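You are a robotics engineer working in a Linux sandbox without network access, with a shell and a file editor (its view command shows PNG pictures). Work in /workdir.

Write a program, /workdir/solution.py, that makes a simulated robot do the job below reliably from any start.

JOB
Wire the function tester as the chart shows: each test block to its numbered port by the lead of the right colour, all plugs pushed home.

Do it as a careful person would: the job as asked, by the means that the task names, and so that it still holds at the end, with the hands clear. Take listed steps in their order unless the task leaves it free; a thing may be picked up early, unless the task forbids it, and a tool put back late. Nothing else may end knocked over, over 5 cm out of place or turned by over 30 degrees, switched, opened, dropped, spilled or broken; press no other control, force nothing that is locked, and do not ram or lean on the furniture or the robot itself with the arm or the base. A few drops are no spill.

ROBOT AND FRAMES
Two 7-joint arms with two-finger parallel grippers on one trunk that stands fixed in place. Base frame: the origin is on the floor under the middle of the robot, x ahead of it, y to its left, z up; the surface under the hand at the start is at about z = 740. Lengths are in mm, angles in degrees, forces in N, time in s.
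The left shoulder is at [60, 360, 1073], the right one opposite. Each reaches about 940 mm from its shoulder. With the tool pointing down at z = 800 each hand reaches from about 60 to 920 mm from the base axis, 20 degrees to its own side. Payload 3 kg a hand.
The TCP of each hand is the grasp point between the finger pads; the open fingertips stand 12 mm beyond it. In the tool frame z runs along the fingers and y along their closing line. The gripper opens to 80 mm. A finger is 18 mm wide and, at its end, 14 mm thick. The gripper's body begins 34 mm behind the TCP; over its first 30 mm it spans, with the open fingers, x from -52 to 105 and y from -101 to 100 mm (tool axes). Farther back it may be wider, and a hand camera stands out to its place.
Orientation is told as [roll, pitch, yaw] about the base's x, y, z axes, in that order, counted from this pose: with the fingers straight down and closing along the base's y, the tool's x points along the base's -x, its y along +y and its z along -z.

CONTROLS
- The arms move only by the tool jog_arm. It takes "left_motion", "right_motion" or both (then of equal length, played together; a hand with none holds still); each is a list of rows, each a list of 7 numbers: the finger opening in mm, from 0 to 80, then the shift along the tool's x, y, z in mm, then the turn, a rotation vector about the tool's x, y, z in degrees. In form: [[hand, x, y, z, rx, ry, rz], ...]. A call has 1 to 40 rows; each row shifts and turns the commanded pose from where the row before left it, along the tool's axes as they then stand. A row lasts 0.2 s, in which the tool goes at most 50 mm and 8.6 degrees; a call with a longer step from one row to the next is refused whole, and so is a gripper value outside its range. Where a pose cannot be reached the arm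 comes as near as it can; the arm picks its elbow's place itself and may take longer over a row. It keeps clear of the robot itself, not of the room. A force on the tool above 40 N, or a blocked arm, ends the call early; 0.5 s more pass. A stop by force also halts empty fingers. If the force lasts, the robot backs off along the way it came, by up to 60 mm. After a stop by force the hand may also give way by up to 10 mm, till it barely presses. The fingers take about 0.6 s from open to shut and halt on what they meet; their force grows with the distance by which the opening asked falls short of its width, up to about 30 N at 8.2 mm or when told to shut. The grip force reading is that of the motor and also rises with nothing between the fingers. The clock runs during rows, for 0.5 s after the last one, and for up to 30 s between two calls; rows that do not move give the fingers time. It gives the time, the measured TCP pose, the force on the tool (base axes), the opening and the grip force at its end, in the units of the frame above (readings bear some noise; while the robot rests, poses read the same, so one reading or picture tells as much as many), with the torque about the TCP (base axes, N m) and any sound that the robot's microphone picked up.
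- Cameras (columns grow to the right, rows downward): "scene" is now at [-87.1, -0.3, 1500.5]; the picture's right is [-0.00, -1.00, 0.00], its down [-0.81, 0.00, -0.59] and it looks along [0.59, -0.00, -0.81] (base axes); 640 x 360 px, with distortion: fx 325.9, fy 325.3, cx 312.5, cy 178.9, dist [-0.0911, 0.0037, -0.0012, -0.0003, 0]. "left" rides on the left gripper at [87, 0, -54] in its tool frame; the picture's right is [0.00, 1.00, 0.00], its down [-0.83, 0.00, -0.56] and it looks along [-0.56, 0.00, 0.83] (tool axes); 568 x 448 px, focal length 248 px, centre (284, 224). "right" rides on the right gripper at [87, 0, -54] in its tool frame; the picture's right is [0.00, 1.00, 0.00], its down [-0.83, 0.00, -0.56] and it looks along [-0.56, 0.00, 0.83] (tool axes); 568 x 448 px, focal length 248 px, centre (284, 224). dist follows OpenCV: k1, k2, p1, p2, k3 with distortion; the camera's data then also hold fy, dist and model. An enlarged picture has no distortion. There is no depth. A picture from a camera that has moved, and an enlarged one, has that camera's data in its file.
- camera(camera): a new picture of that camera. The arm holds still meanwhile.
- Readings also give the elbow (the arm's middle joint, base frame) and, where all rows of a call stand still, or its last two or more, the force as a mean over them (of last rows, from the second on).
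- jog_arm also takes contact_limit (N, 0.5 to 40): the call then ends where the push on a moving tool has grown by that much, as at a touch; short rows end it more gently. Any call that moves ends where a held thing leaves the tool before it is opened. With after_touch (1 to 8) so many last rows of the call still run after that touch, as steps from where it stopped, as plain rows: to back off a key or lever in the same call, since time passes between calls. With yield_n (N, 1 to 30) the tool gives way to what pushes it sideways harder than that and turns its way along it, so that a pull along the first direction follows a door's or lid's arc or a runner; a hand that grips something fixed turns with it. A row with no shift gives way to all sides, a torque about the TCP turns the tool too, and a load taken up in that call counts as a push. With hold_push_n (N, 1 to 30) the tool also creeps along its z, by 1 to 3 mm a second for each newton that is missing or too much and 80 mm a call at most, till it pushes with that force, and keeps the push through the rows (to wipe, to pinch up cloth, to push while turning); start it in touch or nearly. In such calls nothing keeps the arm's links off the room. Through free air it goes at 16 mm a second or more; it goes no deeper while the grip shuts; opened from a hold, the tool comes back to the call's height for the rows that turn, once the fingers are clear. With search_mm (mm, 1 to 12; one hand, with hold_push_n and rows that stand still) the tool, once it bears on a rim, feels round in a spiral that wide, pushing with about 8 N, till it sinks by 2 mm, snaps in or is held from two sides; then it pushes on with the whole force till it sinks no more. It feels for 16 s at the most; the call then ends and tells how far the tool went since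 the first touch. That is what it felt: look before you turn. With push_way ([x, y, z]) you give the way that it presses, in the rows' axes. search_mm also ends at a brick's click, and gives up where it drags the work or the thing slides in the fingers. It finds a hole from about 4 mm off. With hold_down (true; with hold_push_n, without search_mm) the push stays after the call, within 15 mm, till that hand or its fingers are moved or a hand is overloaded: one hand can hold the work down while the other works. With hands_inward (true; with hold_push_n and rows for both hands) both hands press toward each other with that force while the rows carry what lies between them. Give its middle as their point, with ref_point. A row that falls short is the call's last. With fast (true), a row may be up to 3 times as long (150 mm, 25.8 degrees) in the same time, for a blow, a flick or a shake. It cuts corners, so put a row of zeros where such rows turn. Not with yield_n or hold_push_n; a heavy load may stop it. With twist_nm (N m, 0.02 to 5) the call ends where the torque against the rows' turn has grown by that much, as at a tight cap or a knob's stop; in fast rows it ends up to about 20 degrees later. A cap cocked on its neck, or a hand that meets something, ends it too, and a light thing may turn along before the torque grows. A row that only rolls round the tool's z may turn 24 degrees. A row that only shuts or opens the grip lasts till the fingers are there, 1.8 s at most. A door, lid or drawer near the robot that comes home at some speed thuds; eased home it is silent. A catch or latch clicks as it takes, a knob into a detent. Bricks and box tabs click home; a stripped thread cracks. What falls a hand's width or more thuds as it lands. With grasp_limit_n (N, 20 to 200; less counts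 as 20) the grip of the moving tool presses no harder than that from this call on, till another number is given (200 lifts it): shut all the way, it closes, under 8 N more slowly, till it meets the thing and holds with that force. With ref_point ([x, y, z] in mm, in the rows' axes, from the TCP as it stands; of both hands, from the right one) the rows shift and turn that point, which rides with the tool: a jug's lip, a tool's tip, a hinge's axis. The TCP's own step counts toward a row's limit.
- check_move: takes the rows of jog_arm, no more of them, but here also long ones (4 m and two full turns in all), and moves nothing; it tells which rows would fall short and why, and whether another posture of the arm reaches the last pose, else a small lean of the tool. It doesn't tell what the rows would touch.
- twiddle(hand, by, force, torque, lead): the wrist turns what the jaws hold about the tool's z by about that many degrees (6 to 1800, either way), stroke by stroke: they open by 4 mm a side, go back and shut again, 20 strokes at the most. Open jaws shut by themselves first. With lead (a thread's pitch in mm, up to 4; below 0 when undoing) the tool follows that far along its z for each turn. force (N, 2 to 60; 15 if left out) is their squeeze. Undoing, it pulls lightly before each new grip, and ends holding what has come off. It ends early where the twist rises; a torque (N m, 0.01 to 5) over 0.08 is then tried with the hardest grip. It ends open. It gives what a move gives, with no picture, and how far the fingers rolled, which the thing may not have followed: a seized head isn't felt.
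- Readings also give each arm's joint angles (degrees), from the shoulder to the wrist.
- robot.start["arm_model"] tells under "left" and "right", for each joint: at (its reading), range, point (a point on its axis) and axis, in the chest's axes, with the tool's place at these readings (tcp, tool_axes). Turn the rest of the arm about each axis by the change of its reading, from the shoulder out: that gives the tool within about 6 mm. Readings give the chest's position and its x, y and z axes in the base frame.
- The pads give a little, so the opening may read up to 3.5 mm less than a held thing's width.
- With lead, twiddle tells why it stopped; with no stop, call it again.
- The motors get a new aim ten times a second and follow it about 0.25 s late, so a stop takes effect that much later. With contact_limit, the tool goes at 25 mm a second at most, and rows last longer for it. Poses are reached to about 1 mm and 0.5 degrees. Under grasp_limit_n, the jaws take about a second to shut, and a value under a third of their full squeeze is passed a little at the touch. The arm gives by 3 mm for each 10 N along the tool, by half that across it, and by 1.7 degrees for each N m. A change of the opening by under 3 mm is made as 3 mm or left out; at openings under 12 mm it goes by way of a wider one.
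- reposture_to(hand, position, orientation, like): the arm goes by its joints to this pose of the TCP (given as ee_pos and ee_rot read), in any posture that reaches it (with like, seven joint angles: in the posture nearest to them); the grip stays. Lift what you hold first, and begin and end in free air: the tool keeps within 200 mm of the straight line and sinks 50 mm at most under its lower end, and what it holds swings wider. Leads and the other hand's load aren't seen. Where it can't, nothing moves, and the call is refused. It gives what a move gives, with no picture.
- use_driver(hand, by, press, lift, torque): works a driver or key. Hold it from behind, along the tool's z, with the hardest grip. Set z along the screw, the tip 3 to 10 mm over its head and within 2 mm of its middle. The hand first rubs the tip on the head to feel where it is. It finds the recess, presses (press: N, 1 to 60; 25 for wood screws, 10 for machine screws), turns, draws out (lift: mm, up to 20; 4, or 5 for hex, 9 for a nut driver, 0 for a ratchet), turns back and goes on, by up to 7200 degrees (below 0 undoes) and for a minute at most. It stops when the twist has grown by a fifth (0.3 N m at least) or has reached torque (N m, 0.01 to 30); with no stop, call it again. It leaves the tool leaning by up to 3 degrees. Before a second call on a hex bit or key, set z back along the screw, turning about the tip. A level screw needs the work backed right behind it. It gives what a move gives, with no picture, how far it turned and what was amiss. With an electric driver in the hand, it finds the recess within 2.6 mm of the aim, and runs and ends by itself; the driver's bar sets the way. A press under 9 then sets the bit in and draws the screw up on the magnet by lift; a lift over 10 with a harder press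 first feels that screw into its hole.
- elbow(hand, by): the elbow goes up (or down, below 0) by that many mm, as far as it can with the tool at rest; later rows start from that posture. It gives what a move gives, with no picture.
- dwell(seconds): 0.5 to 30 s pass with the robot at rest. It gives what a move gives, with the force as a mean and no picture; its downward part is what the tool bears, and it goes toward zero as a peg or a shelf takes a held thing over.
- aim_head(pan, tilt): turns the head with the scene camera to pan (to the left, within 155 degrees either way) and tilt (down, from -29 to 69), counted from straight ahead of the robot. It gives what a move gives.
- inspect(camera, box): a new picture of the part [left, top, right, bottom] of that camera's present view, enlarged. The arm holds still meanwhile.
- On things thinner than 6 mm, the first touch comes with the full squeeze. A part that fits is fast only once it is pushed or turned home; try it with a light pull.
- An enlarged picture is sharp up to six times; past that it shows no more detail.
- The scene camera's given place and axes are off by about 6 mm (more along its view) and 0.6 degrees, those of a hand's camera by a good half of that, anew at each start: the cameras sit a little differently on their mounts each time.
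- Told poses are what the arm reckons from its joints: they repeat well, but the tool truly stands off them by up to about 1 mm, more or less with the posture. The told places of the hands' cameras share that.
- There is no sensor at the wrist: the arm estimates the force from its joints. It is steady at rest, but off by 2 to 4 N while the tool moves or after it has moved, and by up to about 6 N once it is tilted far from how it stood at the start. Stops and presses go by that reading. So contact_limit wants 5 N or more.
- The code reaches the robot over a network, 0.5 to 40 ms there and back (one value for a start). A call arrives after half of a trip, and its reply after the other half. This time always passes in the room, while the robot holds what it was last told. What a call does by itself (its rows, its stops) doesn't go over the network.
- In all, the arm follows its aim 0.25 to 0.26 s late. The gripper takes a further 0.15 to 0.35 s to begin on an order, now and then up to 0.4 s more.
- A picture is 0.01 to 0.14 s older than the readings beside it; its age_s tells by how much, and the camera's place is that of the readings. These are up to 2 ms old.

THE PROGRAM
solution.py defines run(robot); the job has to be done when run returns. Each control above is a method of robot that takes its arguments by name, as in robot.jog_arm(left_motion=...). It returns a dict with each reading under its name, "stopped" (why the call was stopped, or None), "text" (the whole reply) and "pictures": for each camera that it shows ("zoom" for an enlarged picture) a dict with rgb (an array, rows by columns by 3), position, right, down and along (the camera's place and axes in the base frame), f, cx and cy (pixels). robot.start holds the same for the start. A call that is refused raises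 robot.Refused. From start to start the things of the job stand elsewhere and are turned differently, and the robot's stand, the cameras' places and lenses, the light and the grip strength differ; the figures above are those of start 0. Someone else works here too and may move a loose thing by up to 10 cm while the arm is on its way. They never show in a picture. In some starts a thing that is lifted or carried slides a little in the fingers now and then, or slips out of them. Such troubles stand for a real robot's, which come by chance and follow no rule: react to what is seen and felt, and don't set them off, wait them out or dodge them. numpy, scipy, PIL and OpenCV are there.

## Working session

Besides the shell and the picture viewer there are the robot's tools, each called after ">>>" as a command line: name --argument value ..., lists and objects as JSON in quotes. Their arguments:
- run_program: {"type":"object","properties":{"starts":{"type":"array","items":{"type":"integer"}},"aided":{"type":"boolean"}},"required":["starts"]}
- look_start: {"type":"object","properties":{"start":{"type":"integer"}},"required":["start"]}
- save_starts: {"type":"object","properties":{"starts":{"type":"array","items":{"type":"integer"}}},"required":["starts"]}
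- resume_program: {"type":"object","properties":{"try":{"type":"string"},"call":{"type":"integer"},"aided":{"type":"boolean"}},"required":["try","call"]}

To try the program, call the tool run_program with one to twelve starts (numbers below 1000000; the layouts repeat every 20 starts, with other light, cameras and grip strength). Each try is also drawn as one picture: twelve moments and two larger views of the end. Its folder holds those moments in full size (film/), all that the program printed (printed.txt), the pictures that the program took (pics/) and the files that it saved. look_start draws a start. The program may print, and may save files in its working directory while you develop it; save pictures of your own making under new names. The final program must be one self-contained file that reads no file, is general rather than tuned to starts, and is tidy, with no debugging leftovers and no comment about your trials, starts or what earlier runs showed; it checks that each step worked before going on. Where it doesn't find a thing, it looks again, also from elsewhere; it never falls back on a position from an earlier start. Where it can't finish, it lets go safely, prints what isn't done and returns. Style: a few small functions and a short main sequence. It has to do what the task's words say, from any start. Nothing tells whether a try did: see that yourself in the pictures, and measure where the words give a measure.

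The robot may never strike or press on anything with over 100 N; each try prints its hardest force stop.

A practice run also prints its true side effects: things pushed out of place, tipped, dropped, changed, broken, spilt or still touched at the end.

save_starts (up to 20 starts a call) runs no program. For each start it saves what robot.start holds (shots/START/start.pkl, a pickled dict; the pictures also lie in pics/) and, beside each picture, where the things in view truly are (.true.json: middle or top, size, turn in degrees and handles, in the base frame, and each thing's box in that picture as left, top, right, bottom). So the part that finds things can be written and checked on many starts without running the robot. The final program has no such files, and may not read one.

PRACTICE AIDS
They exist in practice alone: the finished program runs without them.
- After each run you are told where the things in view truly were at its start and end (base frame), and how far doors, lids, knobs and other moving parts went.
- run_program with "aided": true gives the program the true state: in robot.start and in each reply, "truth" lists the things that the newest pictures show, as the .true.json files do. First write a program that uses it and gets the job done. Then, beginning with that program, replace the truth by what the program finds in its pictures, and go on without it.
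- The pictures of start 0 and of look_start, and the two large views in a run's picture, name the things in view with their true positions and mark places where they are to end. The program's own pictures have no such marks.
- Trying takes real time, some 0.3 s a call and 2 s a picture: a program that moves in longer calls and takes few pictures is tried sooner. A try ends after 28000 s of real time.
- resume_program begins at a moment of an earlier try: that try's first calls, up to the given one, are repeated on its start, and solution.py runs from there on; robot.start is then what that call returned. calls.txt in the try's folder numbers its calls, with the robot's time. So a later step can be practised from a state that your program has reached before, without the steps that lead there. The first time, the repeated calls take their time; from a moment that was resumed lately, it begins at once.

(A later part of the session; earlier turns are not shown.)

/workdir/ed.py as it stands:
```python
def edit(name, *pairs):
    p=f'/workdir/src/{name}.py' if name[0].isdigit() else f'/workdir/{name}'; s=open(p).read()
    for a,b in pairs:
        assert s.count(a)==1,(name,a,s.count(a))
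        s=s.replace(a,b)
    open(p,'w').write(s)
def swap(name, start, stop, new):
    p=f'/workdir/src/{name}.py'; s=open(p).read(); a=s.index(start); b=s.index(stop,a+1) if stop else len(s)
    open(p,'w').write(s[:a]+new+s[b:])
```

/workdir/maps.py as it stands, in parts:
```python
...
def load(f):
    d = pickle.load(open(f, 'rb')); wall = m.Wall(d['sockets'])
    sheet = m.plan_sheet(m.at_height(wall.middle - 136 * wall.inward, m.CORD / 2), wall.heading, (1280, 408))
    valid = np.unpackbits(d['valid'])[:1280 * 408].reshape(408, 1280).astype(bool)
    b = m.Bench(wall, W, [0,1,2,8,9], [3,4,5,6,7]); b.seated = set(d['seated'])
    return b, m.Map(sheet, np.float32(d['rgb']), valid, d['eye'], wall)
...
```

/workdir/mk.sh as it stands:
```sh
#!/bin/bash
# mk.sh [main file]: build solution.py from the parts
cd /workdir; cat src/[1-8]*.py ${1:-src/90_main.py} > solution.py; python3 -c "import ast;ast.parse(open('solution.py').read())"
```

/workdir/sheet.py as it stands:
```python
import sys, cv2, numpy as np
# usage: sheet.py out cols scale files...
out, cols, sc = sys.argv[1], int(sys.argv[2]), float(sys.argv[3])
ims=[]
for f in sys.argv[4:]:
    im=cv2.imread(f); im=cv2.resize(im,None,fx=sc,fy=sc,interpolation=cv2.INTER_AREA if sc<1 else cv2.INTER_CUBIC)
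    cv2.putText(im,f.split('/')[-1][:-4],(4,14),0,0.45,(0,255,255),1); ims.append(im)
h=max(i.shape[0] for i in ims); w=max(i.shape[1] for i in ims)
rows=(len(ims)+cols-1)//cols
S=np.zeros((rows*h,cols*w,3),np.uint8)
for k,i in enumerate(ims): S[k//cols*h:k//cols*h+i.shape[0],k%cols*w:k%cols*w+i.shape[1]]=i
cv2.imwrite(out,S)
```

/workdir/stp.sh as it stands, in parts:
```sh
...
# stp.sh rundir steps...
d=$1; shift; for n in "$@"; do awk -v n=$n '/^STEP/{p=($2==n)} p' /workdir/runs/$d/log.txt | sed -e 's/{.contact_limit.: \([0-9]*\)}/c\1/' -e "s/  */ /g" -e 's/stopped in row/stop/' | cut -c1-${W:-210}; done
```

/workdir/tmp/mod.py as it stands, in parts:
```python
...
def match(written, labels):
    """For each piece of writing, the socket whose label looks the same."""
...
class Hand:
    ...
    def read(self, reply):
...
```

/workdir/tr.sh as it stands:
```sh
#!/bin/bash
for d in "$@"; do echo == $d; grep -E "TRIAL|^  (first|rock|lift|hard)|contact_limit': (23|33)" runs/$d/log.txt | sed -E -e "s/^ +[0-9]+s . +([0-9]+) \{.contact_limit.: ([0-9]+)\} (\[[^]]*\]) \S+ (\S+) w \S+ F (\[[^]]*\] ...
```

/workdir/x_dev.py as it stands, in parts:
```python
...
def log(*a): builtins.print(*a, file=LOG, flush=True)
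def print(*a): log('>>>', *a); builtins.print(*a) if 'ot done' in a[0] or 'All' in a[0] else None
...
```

```bash
cd /workdir; sed -n 56,76p runs/037_start1084/log.txt | cut -c1-230; python3 sheet.py tmp/a.png 1 1.0 runs/037_start1084/m03.jpg runs/037_start1084/h03.jpg runs/037_start1084/h03b.jpg runs/037_start1084/m04.jpg; grep -A45 "STEP 6" runs/037_start1273/log.txt | cut -c1-200 | sed -E 's/\[ *-?[0-9]+( +-?[0-9]+){6}\]//; s/\{.contact_limit.: //; s/stopped in row//; s/\(right hand\): changed by as much as was a//' | tr -s ' ' | tail -36
```

```text
  empty [0, 1, 2, 3, 4, 5, 6, 7, 8, 9] GAPS {}
STEP 3 lay_out yellow - right cost 66 open 33 [ 484.7 -145.9   13. ] -126 0 -> [ 384.7 -200.7   16. ] -90 L 375 gap 88 1.1s
   138s r 12  [ 449.3 -119.8  148.1] -126 1 w 80.0 F [-1.5 -0.7  1.4] [ 28   3   3 145   0  31 -21]  
   139s r 3  [ 521.8 -172.6  149.9] -126 0 w 80.0 F [-1.2  1.4  0.3] [ 22   8   0 137   1  33 -32]  
  CORD [-1.5  0.4  4.5]
   140s r 4  [ 482.9 -145.2   90.5] -126 0 w 33.2 F [-1.5 -0.6  2.3] [ 25  14   1 142  -1  23 -25]  
   142s r 1 {'contact_limit': 7} [ 483.4 -145.9   65.9] -126 0 w 33.2 F [-0.9 -0.1  0.6] [ 26  18   0 141   0  19 -27]  
   144s r 1 {'contact_limit': 7} [ 482.9 -145.6   24.9] -126 0 w 33.2 F [-1.2 -0.6  0.3] [ 27  25   0 139   0  14 -26]  
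   144s r 1 {'contact_limit': 7} [ 483.9 -146.    26.4] -126 0 w 33.2 F [ 0.7  0.5 -0.1] [ 26  25   0 140   0  14 -27]  
   145s r 1 {'contact_limit': 7} [ 483.  -145.9   26.6] -126 0 w 33.2 F [-0.6  0.8  1. ] [ 26  25   0 140   0  14 -27]  
   148s r 10 {'contact_limit': 7} [ 483.2 -145.3   13.3] -126 0 w 33.2 F [-1.3 -1.2  3.7] [ 27  27   0 139   0  13 -26]  
   149s r 3  [ 483.1 -145.4   15.9] -126 0 w 27.2 F [0.9 1.  1.8] [ 27  27   0 139   0  13 -26] stopped in row 1 (right hand): passed its limit at 40 N (the 
>>> Trying otherwise: the right hand does not hold what it should.
   149s r 3  [ 482.8 -145.5   13.3] -126 0 w 27.2 F [-1.3 -1.5  3.1] [ 27  27   0 139   0  13 -26] stopped in row 1 (right hand): passed its limit at 40 N (the 
   150s r 2  [ 482.2 -145.8   37.9] -126 0 w 27.2 F [-0.1 -1.3 -0.2] [ 27  23   0 140   0  16 -26]  
   152s r 3  [ 482.3 -145.8   37.9] -126 0 w 80.0 F [-0.1 -1.2 -0.2] [ 27  23   0 140   0  16 -26]  
   154s r 6  [ 482.5 -145.8  150.8] -126 0 w 80.0 F [-1.4  0.3 -0.4] [ 26   5   0 142   0  32 -26]  
   157s r 13  [ 379.7 -540.3  319.2] -180 0 w 80.0 F [ 0.6 -0.4  0.9] [ -7 -33 -21 151 -13  61 -18]  
  empty [0, 1, 2, 3, 4, 5, 6, 7, 8, 9] GAPS {}
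STEP 4 plug_in yellow 2 right cost 147 open 28 [ 458.3 -195.4   15.4] -119 15.0 -> [555.5 166.9  48. ] 0 L 375 gap 114 0.9s
   162s r 12  [ 459.8 -194.6   90.4] -119 15 w 28.0 F [-1.   0.6  0.2] [ 22  13   1 141 -15  38 -23]  
 FIT w 6.2 -6.5 t91.3 roll 0
 388s r 2 7} [529. -70. 46.9] 0 14 w 14.0 F [-0.4 -1.1 -0.1] HELD w 1.0 0.0 -8.9 t90
 392s r 20 23} [548.4 -69.8 48.4] 0 13 w 14.0 F [-4.7 -4. 3.5] 15 s HELD w 0.6 -0.2 
 393s r 1 23} [550.2 -69.6 50.8] 0 8 w 14.0 F [-1.5 -4.2 4.2] HELD w -0.2 -0.4 -8.8 t84
 395s r 6 23} [554.7 -69.7 50.5] 0 8 w 14.0 F [-1. -4. 2.9] 6 sk HELD w 0.3 -0.3 -8
 396s r 2 23} [547. -70. 45.8] 0 19 w 14.0 F [-0.6 -1.3 0.6] HELD w 2.0 -0.0 -7.8 t96
 398s r 6 23} [551.7 -70. 45.8] 0 19 w 14.0 F [-1.3 -1.4 1.1] 6 sk HELD w 1.3 0.0 -7
 399s r 3 [529.6 -70.6 44.4] 0 19 w 14.0 F [ 1. -0.5 -0.8] HELD w 1.4 -0.4 -8.4 t96
 402s r 2 7} [497.7 -71.2 89.1] 0 15 w 14.0 F [ 0.8 -0.4 -2.9] HELD w 1.3 0.2 -8.1 t91
 FIT w 6.0 -6.0 t91.2 roll 0
 404s r 2 7} [530. -69.8 46.4] 0 14 w 14.0 F [-0.5 -2.3 0.1] HELD w 1.0 -0.2 -8.4 t90
 405s r 1 7} [529.4 -69.9 46.4] 0 14 w 14.0 F [ 0.3 -2.7 -0.2] HELD w 0.6 -0.1 -8.4 t90
 409s r 20 23} [548.1 -69.7 45.4] 0 13 w 14.0 F [-1.8 -0.5 -1. ] 15 s HELD w 0.9 -0.3 
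 410s r 1 23} [548.8 -70.1 48.1] 0 8 w 14.0 F [ 0.3 0.4 -3. ] HELD w 0.2 0.1 -8.1 t84
 412s r 6 23} [549.1 -70. 48.3] 0 7 w 14.0 F [-1.6 0.6 0.5] 5 sk HELD w -0.1 0.0 -8
 413s r 2 23} [546.9 -69.7 42.3] 0 19 w 14.0 F [-4. -1.9 0.2] HELD w 2.1 -0.3 -8.3 t95
 414s r 6 23} [546.9 -69.7 42.5] 1 19 w 14.0 F [-3.9 -1.5 0.4] 6 sk HELD w 2.1 -0.3 -
 415s r 2 [530.1 -69.8 42.8] 0 19 w 14.0 F [ 1. -2.1 -1.3] HELD w 1.9 -0.2 -7.8 t96
 419s r 2 7} [499.2 -71.1 89.8] 0 15 w 14.0 F [ 0.4 -2.7 -3.5] HELD w 1.8 0.1 -7.8 t92
 FIT w 5.6 -6.8 t91.6 roll 0
 422s r 2 7} [529.7 -73.2 45.6] 0 14 w 14.0 F [-0.3 0. -1.5] HELD w 1.3 0.2 -8.6 t90
 425s r 20 23} [547.9 -73.2 44.7] 0 13 w 14.0 F [-0.6 -1.4 -1. ] 15 s HELD w 1.1 0.2 -
 426s r 1 23} [548.7 -72.6 47.5] 0 8 w 14.0 F [ 0. -2.4 -2. ] HELD w 0.3 0.6 -8.5 t84
 427s r 6 23} [548.8 -72.4 47.3] 0 7 w 14.0 F [-0.9 -2.7 -0.6] 5 sk HELD w 0.2 0.4 -8.
 428s r 2 23} [546.9 -73.9 42.8] 0 19 w 14.0 F [-4.9 -2.3 -0.4] HELD w 2.1 -0.1 -7.8 t96
 430s r 6 23} [547. -73.9 43.2] 0 19 w 14.0 F [-5. -2.3 0.3] 6 sk HELD w 2.0 -0.1 -
 431s r 2 [530.8 -74.2 42.4] 0 19 w 14.0 F [ 1.1 -1.6 -0.9] HELD w 2.2 0.2 -8.4 t96
 434s r 2 7} [497.6 -70.6 89.4] 0 15 w 14.0 F [ 1. -1.8 -1.7] HELD w 1.4 0.6 -8.4 t92
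 FIT w 6.0 -7.0 t91.5 roll 0
 436s r 2 7} [529.8 -67.5 48.5] 0 14 w 14.0 F [ 1.1 -1. 0.2] HELD w 1.2 0.5 -8.5 t90
 441s r 20 23} [557.2 -69.6 48.3] -1 13 w 14.0 F [-3.8 -2.1 -0.9] 18 s heard: snap HEL
 442s r 3 [557.3 -68. 47.2] 0 14 w 28.1 F [-2. -1.1 -0.8] 
 443s r 2 [557.5 -67.9 72.9] 0 14 w 28.1 F [ 1.4 -0.9 -1.7] 
 444s r 3 [557.3 -68.6 72.7] 0 14 w 80.0 F [ 1.1 -0.3 -0.9] 
 446s r 4 [557.5 -67.9 150. ] 0 14 w 80.0 F [ 0.7 0.8 -2. ] 
 450s r 18 [ 426.8 -417. 275.2] -133 4 w 80.0 F [-1.1 -0.6 -1.3] 
```

View /workdir/tmp/a.png

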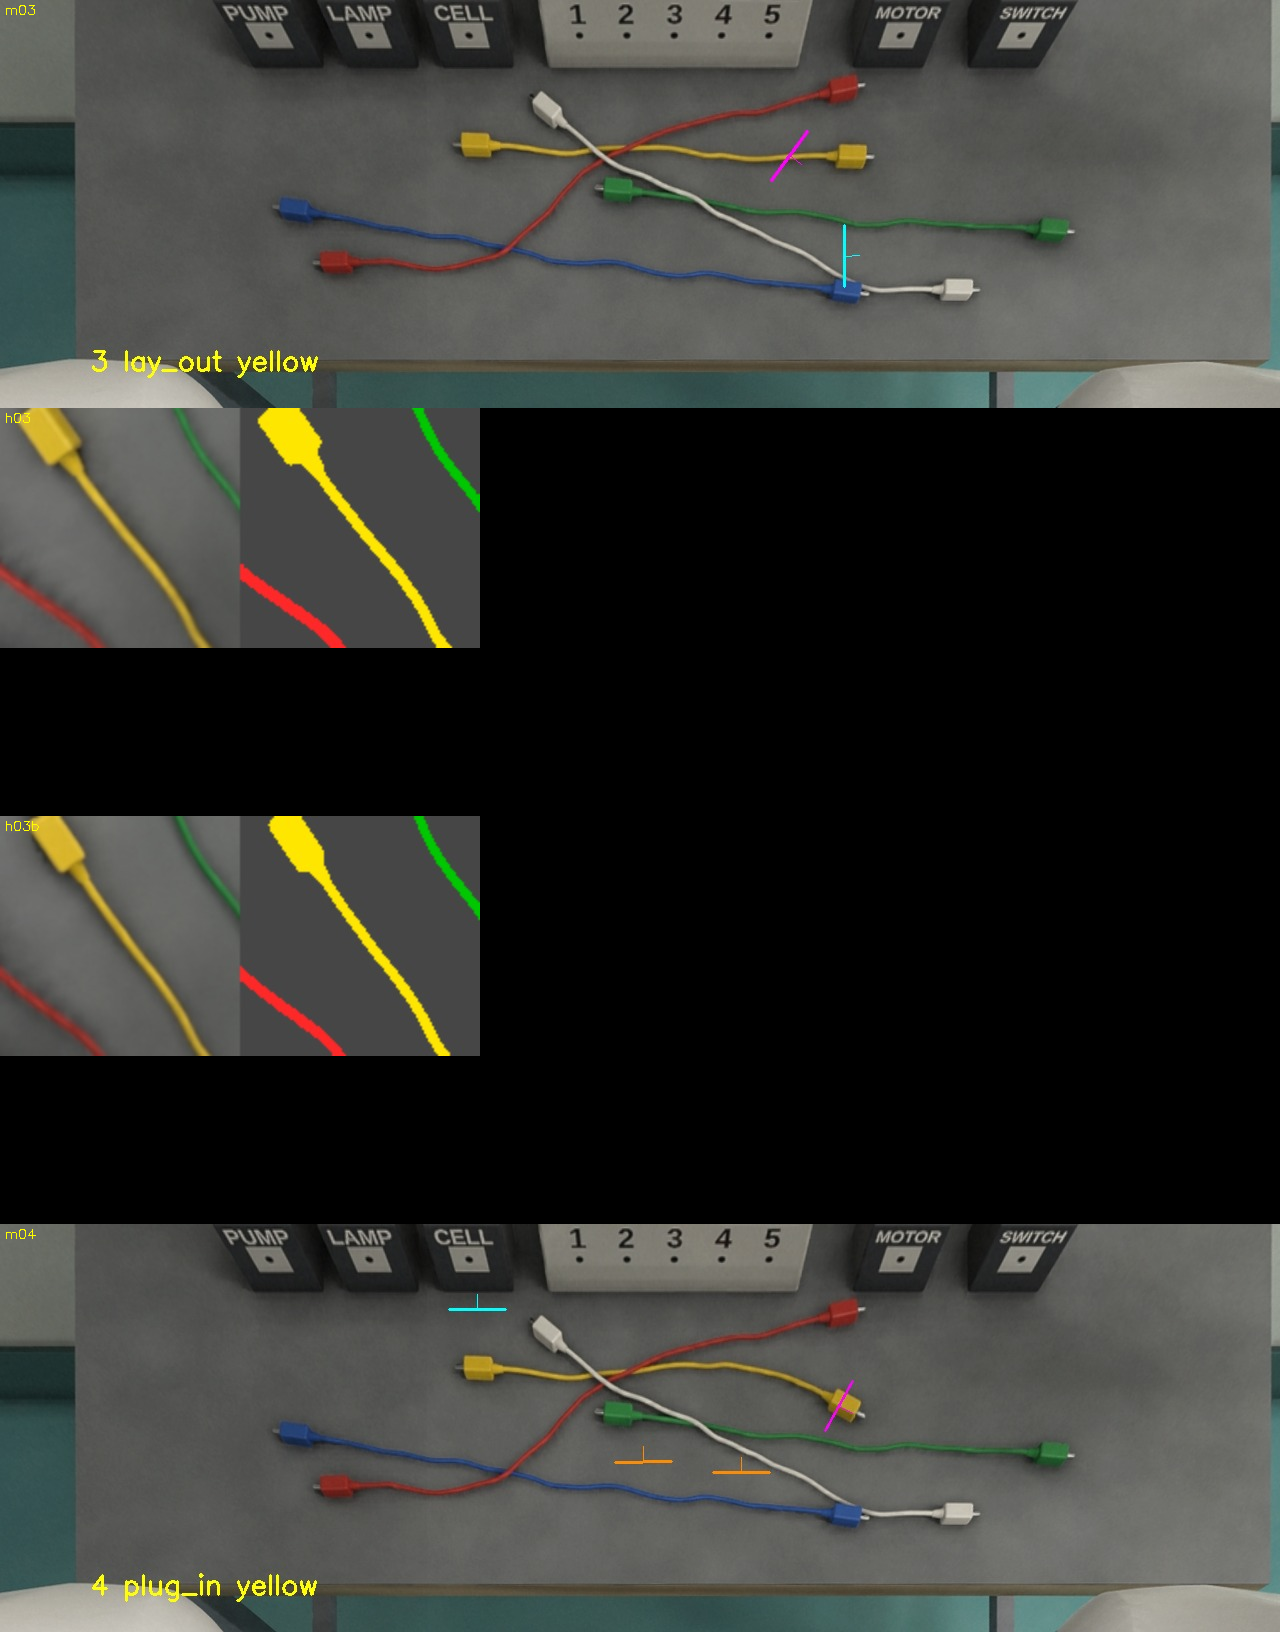

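```bash
cd /workdir; python3 - <<'E'
import glob,re,collections,numpy as np
D=collections.defaultdict(list); bad=[]
for f in sorted(glob.glob('runs/02[69]_*/log.txt')+glob.glob('runs/03[07]_*/log.txt')):
    for blk in re.split(r'\nSTEP ',open(f).read())[1:]:
        L=blk.split('\nPRESS')[0].split('\n'); first=True
        for i,l in enumerate(L):
            m=re.match(r'  FIT (\w) (\S+) (\S+) t(\S+) roll (\d+)',l)
            if m and first:
                first=False
                h=re.search(r'HELD \w (\S+) (\S+) (\S+) t(\d+)',L[i-1])
                if not h: continue
                pitch=float(m[4])-float(h[4]); e=[float(m[2])-float(h[1]),float(m[3])-float(h[3]),pitch]
                tip=e[1]+23.5*np.radians(pitch)
                nfit=sum('FIT' in x for x in L); npush=sum("'contact_limit': 23" in x for x in L)
                D[m[1]].append(e+[tip,npush>1,nfit>1])
                if nfit>1 or 'Trying' in blk and 'askew' in blk: bad.append((f[5:18],L[0][:22],np.round(e+[tip],1),nfit,m[5]))
for c,v in D.items():
    v=np.array(v); print(c,len(v),'mean',v.mean(0).round(2),'sd',v[:,:4].std(0).round(1))
for b in bad: print(*b)
E
```

```text
w 104 mean [ 1.41  1.1  -0.9   0.73  0.15  0.05] sd [1.2 0.9 1.  1. ]
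g 97 mean [ 0.35 -0.38 -0.64 -0.64  0.02  0.02] sd [1.3 0.7 0.8 0.7]
b 96 mean [ 0.34 -0.55 -0.55 -0.77  0.01  0.  ] sd [1.4 0.7 0.8 0.8]
r 100 mean [ 0.8  -0.17 -0.53 -0.38  0.02  0.01] sd [1.6 0.7 0.9 0.7]
y 100 mean [ 0.89  0.04 -0.96 -0.35  0.02  0.01] sd [1.6 0.7 1.  0.7]
026_start727/ 2 plug_in yellow 2 rig [1.4 0.2 0.8 0.5] 2 0
026_start729/ 11 plug_in red 4 right [-0.5 -0.1  0.1 -0.1] 1 0
029_start742/ 5 plug_in green 8 righ [ 0.5  0.9 -0.9  0.5] 2 0
029_start755/ 12 plug_in green 8 rig [ 0.5  0.6 -1.8 -0.1] 2 0
030_start771/ 6 plug_in white 7 left [4.4 3.2 0.9 3.6] 2 0
030_start800/ 12 plug_in white 9 lef [ 0.6  3.  -1.4  2.4] 2 0
037_start1231 7 plug_in red 0 left c [ 1.3 -0.4  1.3  0.1] 2 0
037_start1273 6 plug_in white 7 righ [4.9 2.2 0.3 2.3] 4 0
037_start1336 11 plug_in white 7 rig [2.4 2.8 0.1 2.8] 3 0
037_start1357 6 plug_in white 7 righ [2.2 1.6 0.8 1.9] 2 0
```

```bash
cd /workdir; python3 - <<'E'
import glob,pickle,numpy as np,re
z=[pickle.load(open(f,'rb'))['sockets'][0,2] for f in sorted(glob.glob('runs/02[69]_*/m01.pkl')+glob.glob('runs/03[07]_*/m01.pkl'))]
print(np.mean(z),np.std(z),min(z),max(z))
# true height of the pin's tip at the ready pose against how the first push went
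R=[]
for f in sorted(glob.glob('runs/02[69]_*/log.txt')+glob.glob('runs/03[07]_*/log.txt')):
    L=open(f).read().split('\nPRESS')[0].split('\n')
    for i,l in enumerate(L):
        if re.search(r" 20 \{'contact_limit': 23",l):
            p=L[i-1]; h=re.search(r'HELD \w (\S+) (\S+) (\S+) t(\d+)',p); q=re.search(r'\} \[\s*(\S+)\s+(\S+)\s+(\S+?)\s*\]',p)
            if h and q: R.append((float(q[3])+float(h[3])-40+23.5*np.radians(float(h[4])-90),'snap' in l))
R=np.array(R); print(len(R),R[:,0].mean(),R[:,0].std())
for a in np.arange(-4,3,0.5):
    k=(R[:,0]>=a)&(R[:,0]<a+.5); print(a,k.sum(),int((1-R[k,1]).sum()))
E
```

```text
779.7647654491481 0.390568630417396 778.852977835557 780.8278053550912
507 0.04786598535959035 0.9890184447005154
-4.0 0 0
-3.5 1 1
-3.0 4 4
-2.5 4 2
-2.0 39 9
-1.5 13 1
-1.0 86 3
-0.5 41 3
0.0 172 2
0.5 35 0
1.0 95 0
1.5 6 1
2.0 11 0
2.5 0 0
```

```bash
cd /workdir; python3 - <<'E'
from ed import edit
edit('80_steps',("((0, 0), (0, 0), (2.5, -1), (-2.5, 1))","((0, 0.7), (0, 2.5), (2.5, -1), (-2.5, 1.5))"))
E
./mk.sh; python3 -c "import solution"; grep -n "brinks" solution.py | cut -c1-160; awk '{ if (length($0)>135) print NR, length($0) }' solution.py; grep -n -B4 "^def table_top" solution.py; md5sum solution.py; cp solution.py tmp/solution_final_b.py
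```

```text
733:    If the lead hangs over the table's edge, `brinks` holds the place where it does.
739:    brinks: list
831:        brinks = [tip for tip in tips if table.at(table.inside, tip[None]) < 22][:1]
832:        return [End(colour, *end, table.eye, brinks) for end in ends]
889:        yield cost + DISTRUST * len(end.brinks), socket, path
890:        for brink, inset in product(end.brinks, (25, 45)):
983:    needless = DISTRUST * (0.6 * bool(free_grip(bench, table, clearances, end, hand)) + 2 * len(end.brinks))
1024:        urgency = 2 * len(leads[colour][0].brinks) + len(bench.anchors(colour))
649-        dots = dark_dots(self.rgb, self.sheet.step)
650-        return {number for number, pixel in enumerate(self.pixel(sockets)) if (apart(dots, [*pixel, 0]) < 5).any()}
651-
652-
653:def table_top(rgb):
f4bf56cb2bd8b0ea3687cc7a67cb37b7  solution.py
```

>>> run_program --starts '[2010,2031,2052,2073,2094,2115,2136,2157,2178,2199]' --aided false

```text
start 2010: the program ran to its end; ended at 919 s after 474 calls; force stops 0; side effects: none; picture: runs/038_start2010/film.png
truly, at the start (base frame, mm): red lead middle [453.0, 107.0, 743.0]; red plug middle [452.0, 383.0, 747.0], turned -90.0 degrees; red plug middle [449.0, -168.0, 747.0], turned -97.0 degrees; blue lead middle [343.0, 153.0, 743.0]; blue plug middle [376.0, 427.0, 747.0], turned -95.0 degrees; blue plug middle [314.0, -121.0, 747.0], turned -90.0 degrees; yellow lead middle [507.0, 117.0, 743.0]; yellow plug middle [481.0, 301.0, 747.0], turned -93.0 degrees; yellow plug middle [530.0, -67.0, 747.0], turned -70.0 degrees; green lead middle [358.0, 1.0, 743.0]; green plug middle [367.0, 216.0, 747.0], turned -92.0 degrees; green plug middle [353.0, -215.0, 747.0], turned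 -96.0 degrees; white lead middle [408.0, -115.0, 743.0]; white plug middle [436.0, 109.0, 747.0], turned -98.0 degrees; white plug middle [375.0, -339.0, 747.0], turned -91.0 degrees; wiring chart middle [832.0, -25.0, 906.0], turned -84.0 degrees
truly, at the end (base frame, mm): red lead middle [444.0, 222.0, 759.0]; red plug middle [558.0, 405.0, 780.0], turned -92.0 degrees; red plug middle [558.0, 65.0, 780.0], turned -90.0 degrees; blue lead middle [439.0, 149.0, 759.0]; blue plug middle [558.0, 310.0, 780.0], turned -122.0 degrees; blue plug middle [558.0, -25.0, 780.0], turned -90.0 degrees; yellow lead middle [462.0, 164.0, 760.0]; yellow plug middle [558.0, 215.0, 780.0], turned -90.0 degrees; yellow plug middle [558.0, 110.0, 780.0], turned -90.0 degrees; green lead middle [458.0, -83.0, 757.0]; green plug middle [558.0, 20.0, 780.0], turned 170.0 degrees; green plug middle [558.0, -195.0, 780.0], turned 119.0 degrees; white lead middle [455.0, -191.0, 758.0]; white plug middle [558.0, -70.0, 780.0], turned 5.0 degrees; white plug middle [558.0, -310.0, 780.0], turned 53.0 degrees
All leads are plugged in as the chart shows.

start 2031: the program ran to its end; ended at 1070 s after 559 calls; force stops 0; side effects: none; picture: runs/038_start2031/film.png
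truly, at the start (base frame, mm): red lead middle [456.0, 272.0, 743.0]; red plug middle [412.0, 543.0, 747.0], turned -84.0 degrees; red plug middle [496.0, -1.0, 747.0], turned -83.0 degrees; blue lead middle [363.0, 96.0, 743.0]; blue plug middle [306.0, 365.0, 747.0], turned -71.0 degrees; blue plug middle [426.0, -172.0, 747.0], turned -73.0 degrees; yellow lead middle [452.0, 140.0, 743.0]; yellow plug middle [464.0, 323.0, 747.0], turned 47.0 degrees; yellow plug middle [462.0, -45.0, 747.0], turned -91.0 degrees; green lead middle [316.0, 73.0, 743.0]; green plug middle [332.0, 288.0, 747.0], turned -80.0 degrees; green plug middle [307.0, -143.0, 747.0], turned -144.0 degrees; white lead middle [434.0, 52.0, 743.0]; white plug middle [388.0, 273.0, 747.0], turned -81.0 degrees; white plug middle [479.0, -169.0, 747.0], turned -74.0 degrees; wiring chart middle [786.0, 125.0, 906.0], turned -83.0 degrees
truly, at the end (base frame, mm): red lead middle [395.0, 324.0, 753.0]; red plug middle [508.0, 505.0, 780.0], turned 31.0 degrees; red plug middle [508.0, 165.0, 780.0], turned 148.0 degrees; blue lead middle [390.0, 240.0, 757.0]; blue plug middle [508.0, 410.0, 780.0], turned -129.0 degrees; blue plug middle [508.0, 75.0, 780.0], turned -90.0 degrees; yellow lead middle [435.0, 236.0, 764.0]; yellow plug middle [508.0, 210.0, 780.0], turned 59.0 degrees; yellow plug middle [508.0, 315.0, 780.0], turned -171.0 degrees; green lead middle [405.0, 12.0, 762.0]; green plug middle [508.0, 120.0, 780.0], turned 23.0 degrees; green plug middle [508.0, -95.0, 780.0], turned -145.0 degrees; white lead middle [404.0, -88.0, 758.0]; white plug middle [508.0, -210.0, 780.0], turned -15.0 degrees; white plug middle [508.0, 30.0, 780.0], turned -10.0 degrees
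Trying otherwise: the left hand is held back.
Trying otherwise: the left hand came to rest on something.
All leads are plugged in as the chart shows.

start 2052: the program ran to its end; ended at 986 s after 528 calls; force stops 0; side effects: none; picture: runs/038_start2052/film.png
truly, at the start (base frame, mm): red lead middle [481.0, 130.0, 744.0]; red plug middle [420.0, 399.0, 747.0], turned -62.0 degrees; red plug middle [543.0, -138.0, 747.0], turned -91.0 degrees; blue lead middle [421.0, -18.0, 743.0]; blue plug middle [373.0, 253.0, 747.0], turned -70.0 degrees; blue plug middle [468.0, -289.0, 747.0], turned 77.0 degrees; yellow lead middle [520.0, 116.0, 744.0]; yellow plug middle [529.0, 301.0, 747.0], turned -106.0 degrees; yellow plug middle [508.0, -69.0, 748.0], turned -93.0 degrees; green lead middle [449.0, 56.0, 744.0]; green plug middle [495.0, 266.0, 747.0], turned -69.0 degrees; green plug middle [375.0, -145.0, 747.0], turned -133.0 degrees; white lead middle [403.0, -45.0, 744.0]; white plug middle [400.0, 181.0, 748.0], turned -84.0 degrees; white plug middle [398.0, -270.0, 747.0], turned -83.0 degrees; wiring chart middle [820.0, 89.0, 906.0], turned -93.0 degrees
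truly, at the end (base frame, mm): red lead middle [444.0, 226.0, 756.0]; red plug middle [558.0, 405.0, 780.0], turned -37.0 degrees; red plug middle [558.0, 65.0, 780.0], turned 14.0 degrees; blue lead middle [440.0, 145.0, 756.0]; blue plug middle [558.0, 310.0, 780.0], turned 120.0 degrees; blue plug middle [558.0, -25.0, 780.0], turned -152.0 degrees; yellow lead middle [463.0, 161.0, 761.0]; yellow plug middle [558.0, 215.0, 780.0], turned 154.0 degrees; yellow plug middle [558.0, 110.0, 780.0], turned -90.0 degrees; green lead middle [456.0, -88.0, 759.0]; green plug middle [558.0, 20.0, 780.0], turned -90.0 degrees; green plug middle [558.0, -195.0, 780.0], turned -117.0 degrees; white lead middle [455.0, -189.0, 758.0]; white plug middle [558.0, -70.0, 780.0], turned -20.0 degrees; white plug middle [558.0, -310.0, 780.0], turned 132.0 degrees
All leads are plugged in as the chart shows.

start 2073: the program ran to its end; ended at 989 s after 517 calls; force stops 0; side effects: none; picture: runs/038_start2073/film.png
truly, at the start (base frame, mm): red lead middle [493.0, -8.0, 743.0]; red plug middle [457.0, 266.0, 747.0], turned -82.0 degrees; red plug middle [524.0, -282.0, 747.0], turned -90.0 degrees; blue lead middle [407.0, 120.0, 743.0]; blue plug middle [422.0, 395.0, 747.0], turned -88.0 degrees; blue plug middle [387.0, -155.0, 747.0], turned 83.0 degrees; yellow lead middle [531.0, 95.0, 743.0]; yellow plug middle [535.0, 280.0, 747.0], turned -102.0 degrees; yellow plug middle [524.0, -91.0, 747.0], turned -80.0 degrees; green lead middle [421.0, -73.0, 744.0]; green plug middle [367.0, 135.0, 747.0], turned -67.0 degrees; green plug middle [483.0, -280.0, 747.0], turned -88.0 degrees; white lead middle [424.0, -27.0, 744.0]; white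 plug middle [398.0, 189.0, 750.0], turned 21.0 degrees; white plug middle [398.0, -247.0, 747.0], turned -164.0 degrees; wiring chart middle [832.0, 141.0, 906.0], turned -92.0 degrees
truly, at the end (base frame, mm): red lead middle [488.0, 197.0, 757.0]; red plug middle [558.0, 405.0, 780.0], turned 8.0 degrees; red plug middle [558.0, 65.0, 780.0], turned 159.0 degrees; blue lead middle [440.0, 136.0, 758.0]; blue plug middle [558.0, -25.0, 780.0], turned -138.0 degrees; blue plug middle [558.0, 310.0, 780.0], turned 90.0 degrees; yellow lead middle [463.0, 158.0, 761.0]; yellow plug middle [558.0, 215.0, 780.0], turned -90.0 degrees; yellow plug middle [558.0, 110.0, 780.0], turned -90.0 degrees; green lead middle [459.0, -76.0, 763.0]; green plug middle [558.0, -195.0, 780.0], turned -66.0 degrees; green plug middle [558.0, 20.0, 780.0], turned -61.0 degrees; white lead middle [454.0, -188.0, 758.0]; white plug middle [558.0, -70.0, 780.0], turned -90.0 degrees; white plug middle [558.0, -310.0, 780.0], turned 167.0 degrees
All leads are plugged in as the chart shows.

start 2094: the program ran to its end; ended at 974 s after 496 calls; force stops 0; side effects: none; picture: runs/038_start2094/film.png
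truly, at the start (base frame, mm): red lead middle [523.0, 75.0, 743.0]; red plug middle [509.0, 350.0, 747.0], turned -89.0 degrees; red plug middle [539.0, -200.0, 747.0], turned -95.0 degrees; blue lead middle [388.0, 143.0, 743.0]; blue plug middle [388.0, 419.0, 747.0], turned -89.0 degrees; blue plug middle [392.0, -132.0, 747.0], turned -84.0 degrees; yellow lead middle [585.0, -12.0, 743.0]; yellow plug middle [587.0, 174.0, 747.0], turned -102.0 degrees; yellow plug middle [578.0, -197.0, 747.0], turned -80.0 degrees; green lead middle [425.0, -31.0, 743.0]; green plug middle [421.0, 185.0, 747.0], turned -88.0 degrees; green plug middle [435.0, -246.0, 747.0], turned -92.0 degrees; white lead middle [529.0, 79.0, 744.0]; white plug middle [554.0, 302.0, 747.0], turned -78.0 degrees; white plug middle [479.0, -139.0, 747.0], turned -144.0 degrees
truly, at the end (base frame, mm): red lead middle [490.0, 279.0, 758.0]; red plug middle [608.0, 115.0, 780.0], turned 150.0 degrees; red plug middle [608.0, 455.0, 780.0], turned 91.0 degrees; blue lead middle [490.0, 198.0, 759.0]; blue plug middle [608.0, 25.0, 780.0], turned 90.0 degrees; blue plug middle [608.0, 360.0, 780.0], turned -20.0 degrees; yellow lead middle [514.0, 217.0, 760.0]; yellow plug middle [608.0, 265.0, 780.0], turned 138.0 degrees; yellow plug middle [608.0, 160.0, 780.0], turned -138.0 degrees; green lead middle [506.0, -39.0, 759.0]; green plug middle [608.0, 70.0, 780.0], turned 179.0 degrees; green plug middle [608.0, -145.0, 780.0], turned 169.0 degrees; white lead middle [505.0, -138.0, 757.0]; white plug middle [608.0, -20.0, 780.0], turned -23.0 degrees; white plug middle [608.0, -260.0, 780.0], turned -155.0 degrees
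All leads are plugged in as the chart shows.

start 2115: the program ran to its end; ended at 1081 s after 565 calls; force stops 0; side effects: none; picture: runs/038_start2115/film.png
truly, at the start (base frame, mm): red lead middle [453.0, 68.0, 743.0]; red plug middle [480.0, 342.0, 747.0], turned -95.0 degrees; red plug middle [421.0, -206.0, 747.0], turned -103.0 degrees; blue lead middle [285.0, 36.0, 743.0]; blue plug middle [294.0, 312.0, 747.0], turned 89.0 degrees; blue plug middle [286.0, -240.0, 747.0], turned 88.0 degrees; yellow lead middle [474.0, 84.0, 743.0]; yellow plug middle [492.0, 268.0, 747.0], turned -106.0 degrees; yellow plug middle [453.0, -101.0, 747.0], turned -84.0 degrees; green lead middle [308.0, 26.0, 743.0]; green plug middle [304.0, 242.0, 747.0], turned 159.0 degrees; green plug middle [318.0, -189.0, 747.0], turned -75.0 degrees; white lead middle [332.0, 112.0, 744.0]; white plug middle [356.0, 337.0, 747.0], turned -103.0 degrees; white plug middle [302.0, -111.0, 748.0], turned -98.0 degrees; wiring chart middle [801.0, 113.0, 906.0], turned -94.0 degrees
truly, at the end (base frame, mm): red lead middle [391.0, 281.0, 757.0]; red plug middle [508.0, 455.0, 780.0], turned -90.0 degrees; red plug middle [508.0, 115.0, 780.0], turned 179.0 degrees; blue lead middle [390.0, 198.0, 758.0]; blue plug middle [508.0, 25.0, 780.0], turned 91.0 degrees; blue plug middle [508.0, 360.0, 780.0], turned 82.0 degrees; yellow lead middle [412.0, 211.0, 760.0]; yellow plug middle [508.0, 160.0, 780.0], turned -26.0 degrees; yellow plug middle [508.0, 265.0, 780.0], turned 92.0 degrees; green lead middle [406.0, -40.0, 760.0]; green plug middle [508.0, -145.0, 780.0], turned 34.0 degrees; green plug middle [508.0, 70.0, 780.0], turned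 -162.0 degrees; white lead middle [404.0, -144.0, 758.0]; white plug middle [508.0, -20.0, 780.0], turned -90.0 degrees; white plug middle [508.0, -260.0, 780.0], turned -13.0 degrees
All leads are plugged in as the chart shows.

start 2136: the program ran to its end; ended at 1108 s after 586 calls; force stops 0; side effects: none; picture: runs/038_start2136/film.png
truly, at the start (base frame, mm): red lead middle [535.0, -2.0, 743.0]; red plug middle [540.0, 273.0, 747.0], turned -91.0 degrees; red plug middle [526.0, -278.0, 747.0], turned -97.0 degrees; blue lead middle [354.0, 110.0, 743.0]; blue plug middle [392.0, 383.0, 747.0], turned -96.0 degrees; blue plug middle [321.0, -164.0, 747.0], turned -91.0 degrees; yellow lead middle [529.0, -3.0, 745.0]; yellow plug middle [500.0, 180.0, 747.0], turned 139.0 degrees; yellow plug middle [579.0, -181.0, 747.0], turned -67.0 degrees; green lead middle [374.0, -83.0, 743.0]; green plug middle [369.0, 133.0, 747.0], turned -88.0 degrees; green plug middle [384.0, -299.0, 747.0], turned -92.0 degrees; white lead middle [490.0, -154.0, 743.0]; white plug middle [496.0, 72.0, 747.0], turned 81.0 degrees; white plug middle [477.0, -379.0, 747.0], turned 76.0 degrees; wiring chart middle [833.0, -17.0, 906.0], turned -89.0 degrees
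truly, at the end (base frame, mm): red lead middle [441.0, 192.0, 757.0]; red plug middle [558.0, 15.0, 780.0], turned 90.0 degrees; red plug middle [558.0, 355.0, 780.0], turned -132.0 degrees; blue lead middle [439.0, 98.0, 758.0]; blue plug middle [558.0, 260.0, 780.0], turned -62.0 degrees; blue plug middle [558.0, -75.0, 780.0], turned -90.0 degrees; yellow lead middle [461.0, 115.0, 762.0]; yellow plug middle [558.0, 60.0, 780.0], turned 90.0 degrees; yellow plug middle [558.0, 165.0, 780.0], turned 140.0 degrees; green lead middle [457.0, -138.0, 759.0]; green plug middle [558.0, -245.0, 780.0], turned 20.0 degrees; green plug middle [558.0, -30.0, 780.0], turned 44.0 degrees; white lead middle [454.0, -238.0, 758.0]; white plug middle [558.0, -360.0, 780.0], turned -86.0 degrees; white plug middle [558.0, -120.0, 780.0], turned 106.0 degrees
All leads are plugged in as the chart shows.

start 2157: the program ran to its end; ended at 936 s after 467 calls; force stops 0; side effects: none; picture: runs/038_start2157/film.png
truly, at the start (base frame, mm): red lead middle [579.0, 15.0, 743.0]; red plug middle [520.0, 284.0, 747.0], turned -78.0 degrees; red plug middle [632.0, -256.0, 747.0], turned -85.0 degrees; blue lead middle [506.0, 17.0, 743.0]; blue plug middle [467.0, 290.0, 747.0], turned -85.0 degrees; blue plug middle [553.0, -254.0, 747.0], turned -79.0 degrees; yellow lead middle [623.0, 11.0, 743.0]; yellow plug middle [597.0, 195.0, 747.0], turned -93.0 degrees; yellow plug middle [646.0, -174.0, 747.0], turned -71.0 degrees; green lead middle [453.0, -37.0, 743.0]; green plug middle [468.0, 179.0, 747.0], turned -93.0 degrees; green plug middle [444.0, -252.0, 747.0], turned -97.0 degrees; white lead middle [499.0, -99.0, 744.0]; white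 plug middle [515.0, 126.0, 747.0], turned -91.0 degrees; white plug middle [491.0, -324.0, 747.0], turned -82.0 degrees; wiring chart middle [920.0, -27.0, 906.0], turned -94.0 degrees
truly, at the end (base frame, mm): red lead middle [541.0, 230.0, 757.0]; red plug middle [658.0, 65.0, 780.0], turned 105.0 degrees; red plug middle [658.0, 405.0, 780.0], turned 90.0 degrees; blue lead middle [540.0, 142.0, 756.0]; blue plug middle [658.0, 310.0, 780.0], turned 53.0 degrees; blue plug middle [658.0, -25.0, 780.0], turned 41.0 degrees; yellow lead middle [564.0, 165.0, 760.0]; yellow plug middle [658.0, 215.0, 780.0], turned 21.0 degrees; yellow plug middle [658.0, 110.0, 780.0], turned -72.0 degrees; green lead middle [556.0, -88.0, 760.0]; green plug middle [658.0, 20.0, 780.0], turned 111.0 degrees; green plug middle [658.0, -195.0, 780.0], turned 102.0 degrees; white lead middle [554.0, -189.0, 757.0]; white plug middle [658.0, -310.0, 780.0], turned -13.0 degrees; white plug middle [658.0, -70.0, 780.0], turned -170.0 degrees
All leads are plugged in as the chart shows.

start 2178: the program ran to its end; ended at 951 s after 489 calls; force stops 0; side effects: none; picture: runs/038_start2178/film.png
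truly, at the start (base frame, mm): red lead middle [445.0, 71.0, 743.0]; red plug middle [447.0, 347.0, 747.0], turned -90.0 degrees; red plug middle [437.0, -205.0, 747.0], turned -99.0 degrees; blue lead middle [348.0, -125.0, 743.0]; blue plug middle [332.0, 151.0, 747.0], turned -85.0 degrees; blue plug middle [369.0, -400.0, 747.0], turned -80.0 degrees; yellow lead middle [532.0, -31.0, 743.0]; yellow plug middle [522.0, 154.0, 747.0], turned -98.0 degrees; yellow plug middle [538.0, -217.0, 747.0], turned -76.0 degrees; green lead middle [390.0, -201.0, 744.0]; green plug middle [370.0, 14.0, 748.0], turned -81.0 degrees; green plug middle [412.0, -416.0, 747.0], turned -51.0 degrees; white lead middle [397.0, 20.0, 744.0]; white plug middle [427.0, 243.0, 747.0], turned 87.0 degrees; white plug middle [405.0, -201.0, 748.0], turned -71.0 degrees; wiring chart middle [829.0, 24.0, 906.0], turned -90.0 degrees
truly, at the end (base frame, mm): red lead middle [441.0, 183.0, 757.0]; red plug middle [558.0, 15.0, 780.0], turned 163.0 degrees; red plug middle [558.0, 355.0, 780.0], turned -21.0 degrees; blue lead middle [439.0, 95.0, 759.0]; blue plug middle [558.0, 260.0, 780.0], turned 153.0 degrees; blue plug middle [558.0, -75.0, 780.0], turned -90.0 degrees; yellow lead middle [462.0, 110.0, 760.0]; yellow plug middle [558.0, 165.0, 780.0], turned -90.0 degrees; yellow plug middle [558.0, 60.0, 780.0], turned -69.0 degrees; green lead middle [456.0, -138.0, 760.0]; green plug middle [558.0, -30.0, 780.0], turned 164.0 degrees; green plug middle [558.0, -245.0, 780.0], turned -12.0 degrees; white lead middle [455.0, -241.0, 757.0]; white plug middle [558.0, -120.0, 780.0], turned 145.0 degrees; white plug middle [558.0, -360.0, 780.0], turned -177.0 degrees
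All leads are plugged in as the chart shows.

start 2199: the program ran to its end; ended at 1301 s after 679 calls; force stops 0; side effects: none; picture: runs/038_start2199/film.png
truly, at the start (base frame, mm): red lead middle [517.0, 7.0, 743.0]; red plug middle [501.0, 282.0, 747.0], turned -86.0 degrees; red plug middle [527.0, -269.0, 747.0], turned -94.0 degrees; blue lead middle [341.0, 49.0, 743.0]; blue plug middle [374.0, 322.0, 747.0], turned -95.0 degrees; blue plug middle [314.0, -226.0, 747.0], turned -90.0 degrees; yellow lead middle [555.0, -1.0, 743.0]; yellow plug middle [543.0, 185.0, 747.0], turned -97.0 degrees; yellow plug middle [564.0, -186.0, 747.0], turned -75.0 degrees; green lead middle [450.0, -101.0, 743.0]; green plug middle [445.0, 115.0, 747.0], turned -88.0 degrees; green plug middle [459.0, -316.0, 747.0], turned -92.0 degrees; white lead middle [407.0, -23.0, 743.0]; white plug middle [409.0, 202.0, 747.0], turned -91.0 degrees; white plug middle [401.0, -249.0, 747.0], turned -84.0 degrees; wiring chart middle [810.0, 18.0, 906.0], turned -90.0 degrees
truly, at the end (base frame, mm): red lead middle [467.0, 213.0, 752.0]; red plug middle [558.0, 65.0, 780.0], turned -65.0 degrees; red plug middle [558.0, 405.0, 780.0], turned 43.0 degrees; blue lead middle [439.0, 148.0, 759.0]; blue plug middle [558.0, 310.0, 780.0], turned 80.0 degrees; blue plug middle [558.0, -25.0, 780.0], turned -90.0 degrees; yellow lead middle [463.0, 164.0, 762.0]; yellow plug middle [558.0, 215.0, 780.0], turned 164.0 degrees; yellow plug middle [558.0, 110.0, 780.0], turned 13.0 degrees; green lead middle [458.0, -80.0, 759.0]; green plug middle [558.0, 20.0, 780.0], turned 47.0 degrees; green plug middle [558.0, -195.0, 780.0], turned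 61.0 degrees; white lead middle [455.0, -183.0, 757.0]; white plug middle [558.0, -310.0, 780.0], turned -42.0 degrees; white plug middle [558.0, -70.0, 780.0], turned 148.0 degrees
Trying otherwise: the white plug does not lie free where it was seen.
Trying otherwise: the white plug does not lie free where it was seen.
All leads are plugged in as the chart shows.
```

```bash
cd /workdir; md5sum solution.py tmp/solution_final_b.py runs/038_start2199/solution.py; ls runs | tail -3
```

```text
f4bf56cb2bd8b0ea3687cc7a67cb37b7  solution.py
f4bf56cb2bd8b0ea3687cc7a67cb37b7  tmp/solution_final_b.py
f4bf56cb2bd8b0ea3687cc7a67cb37b7  runs/038_start2199/solution.py
038_start2157
038_start2178
038_start2199
```

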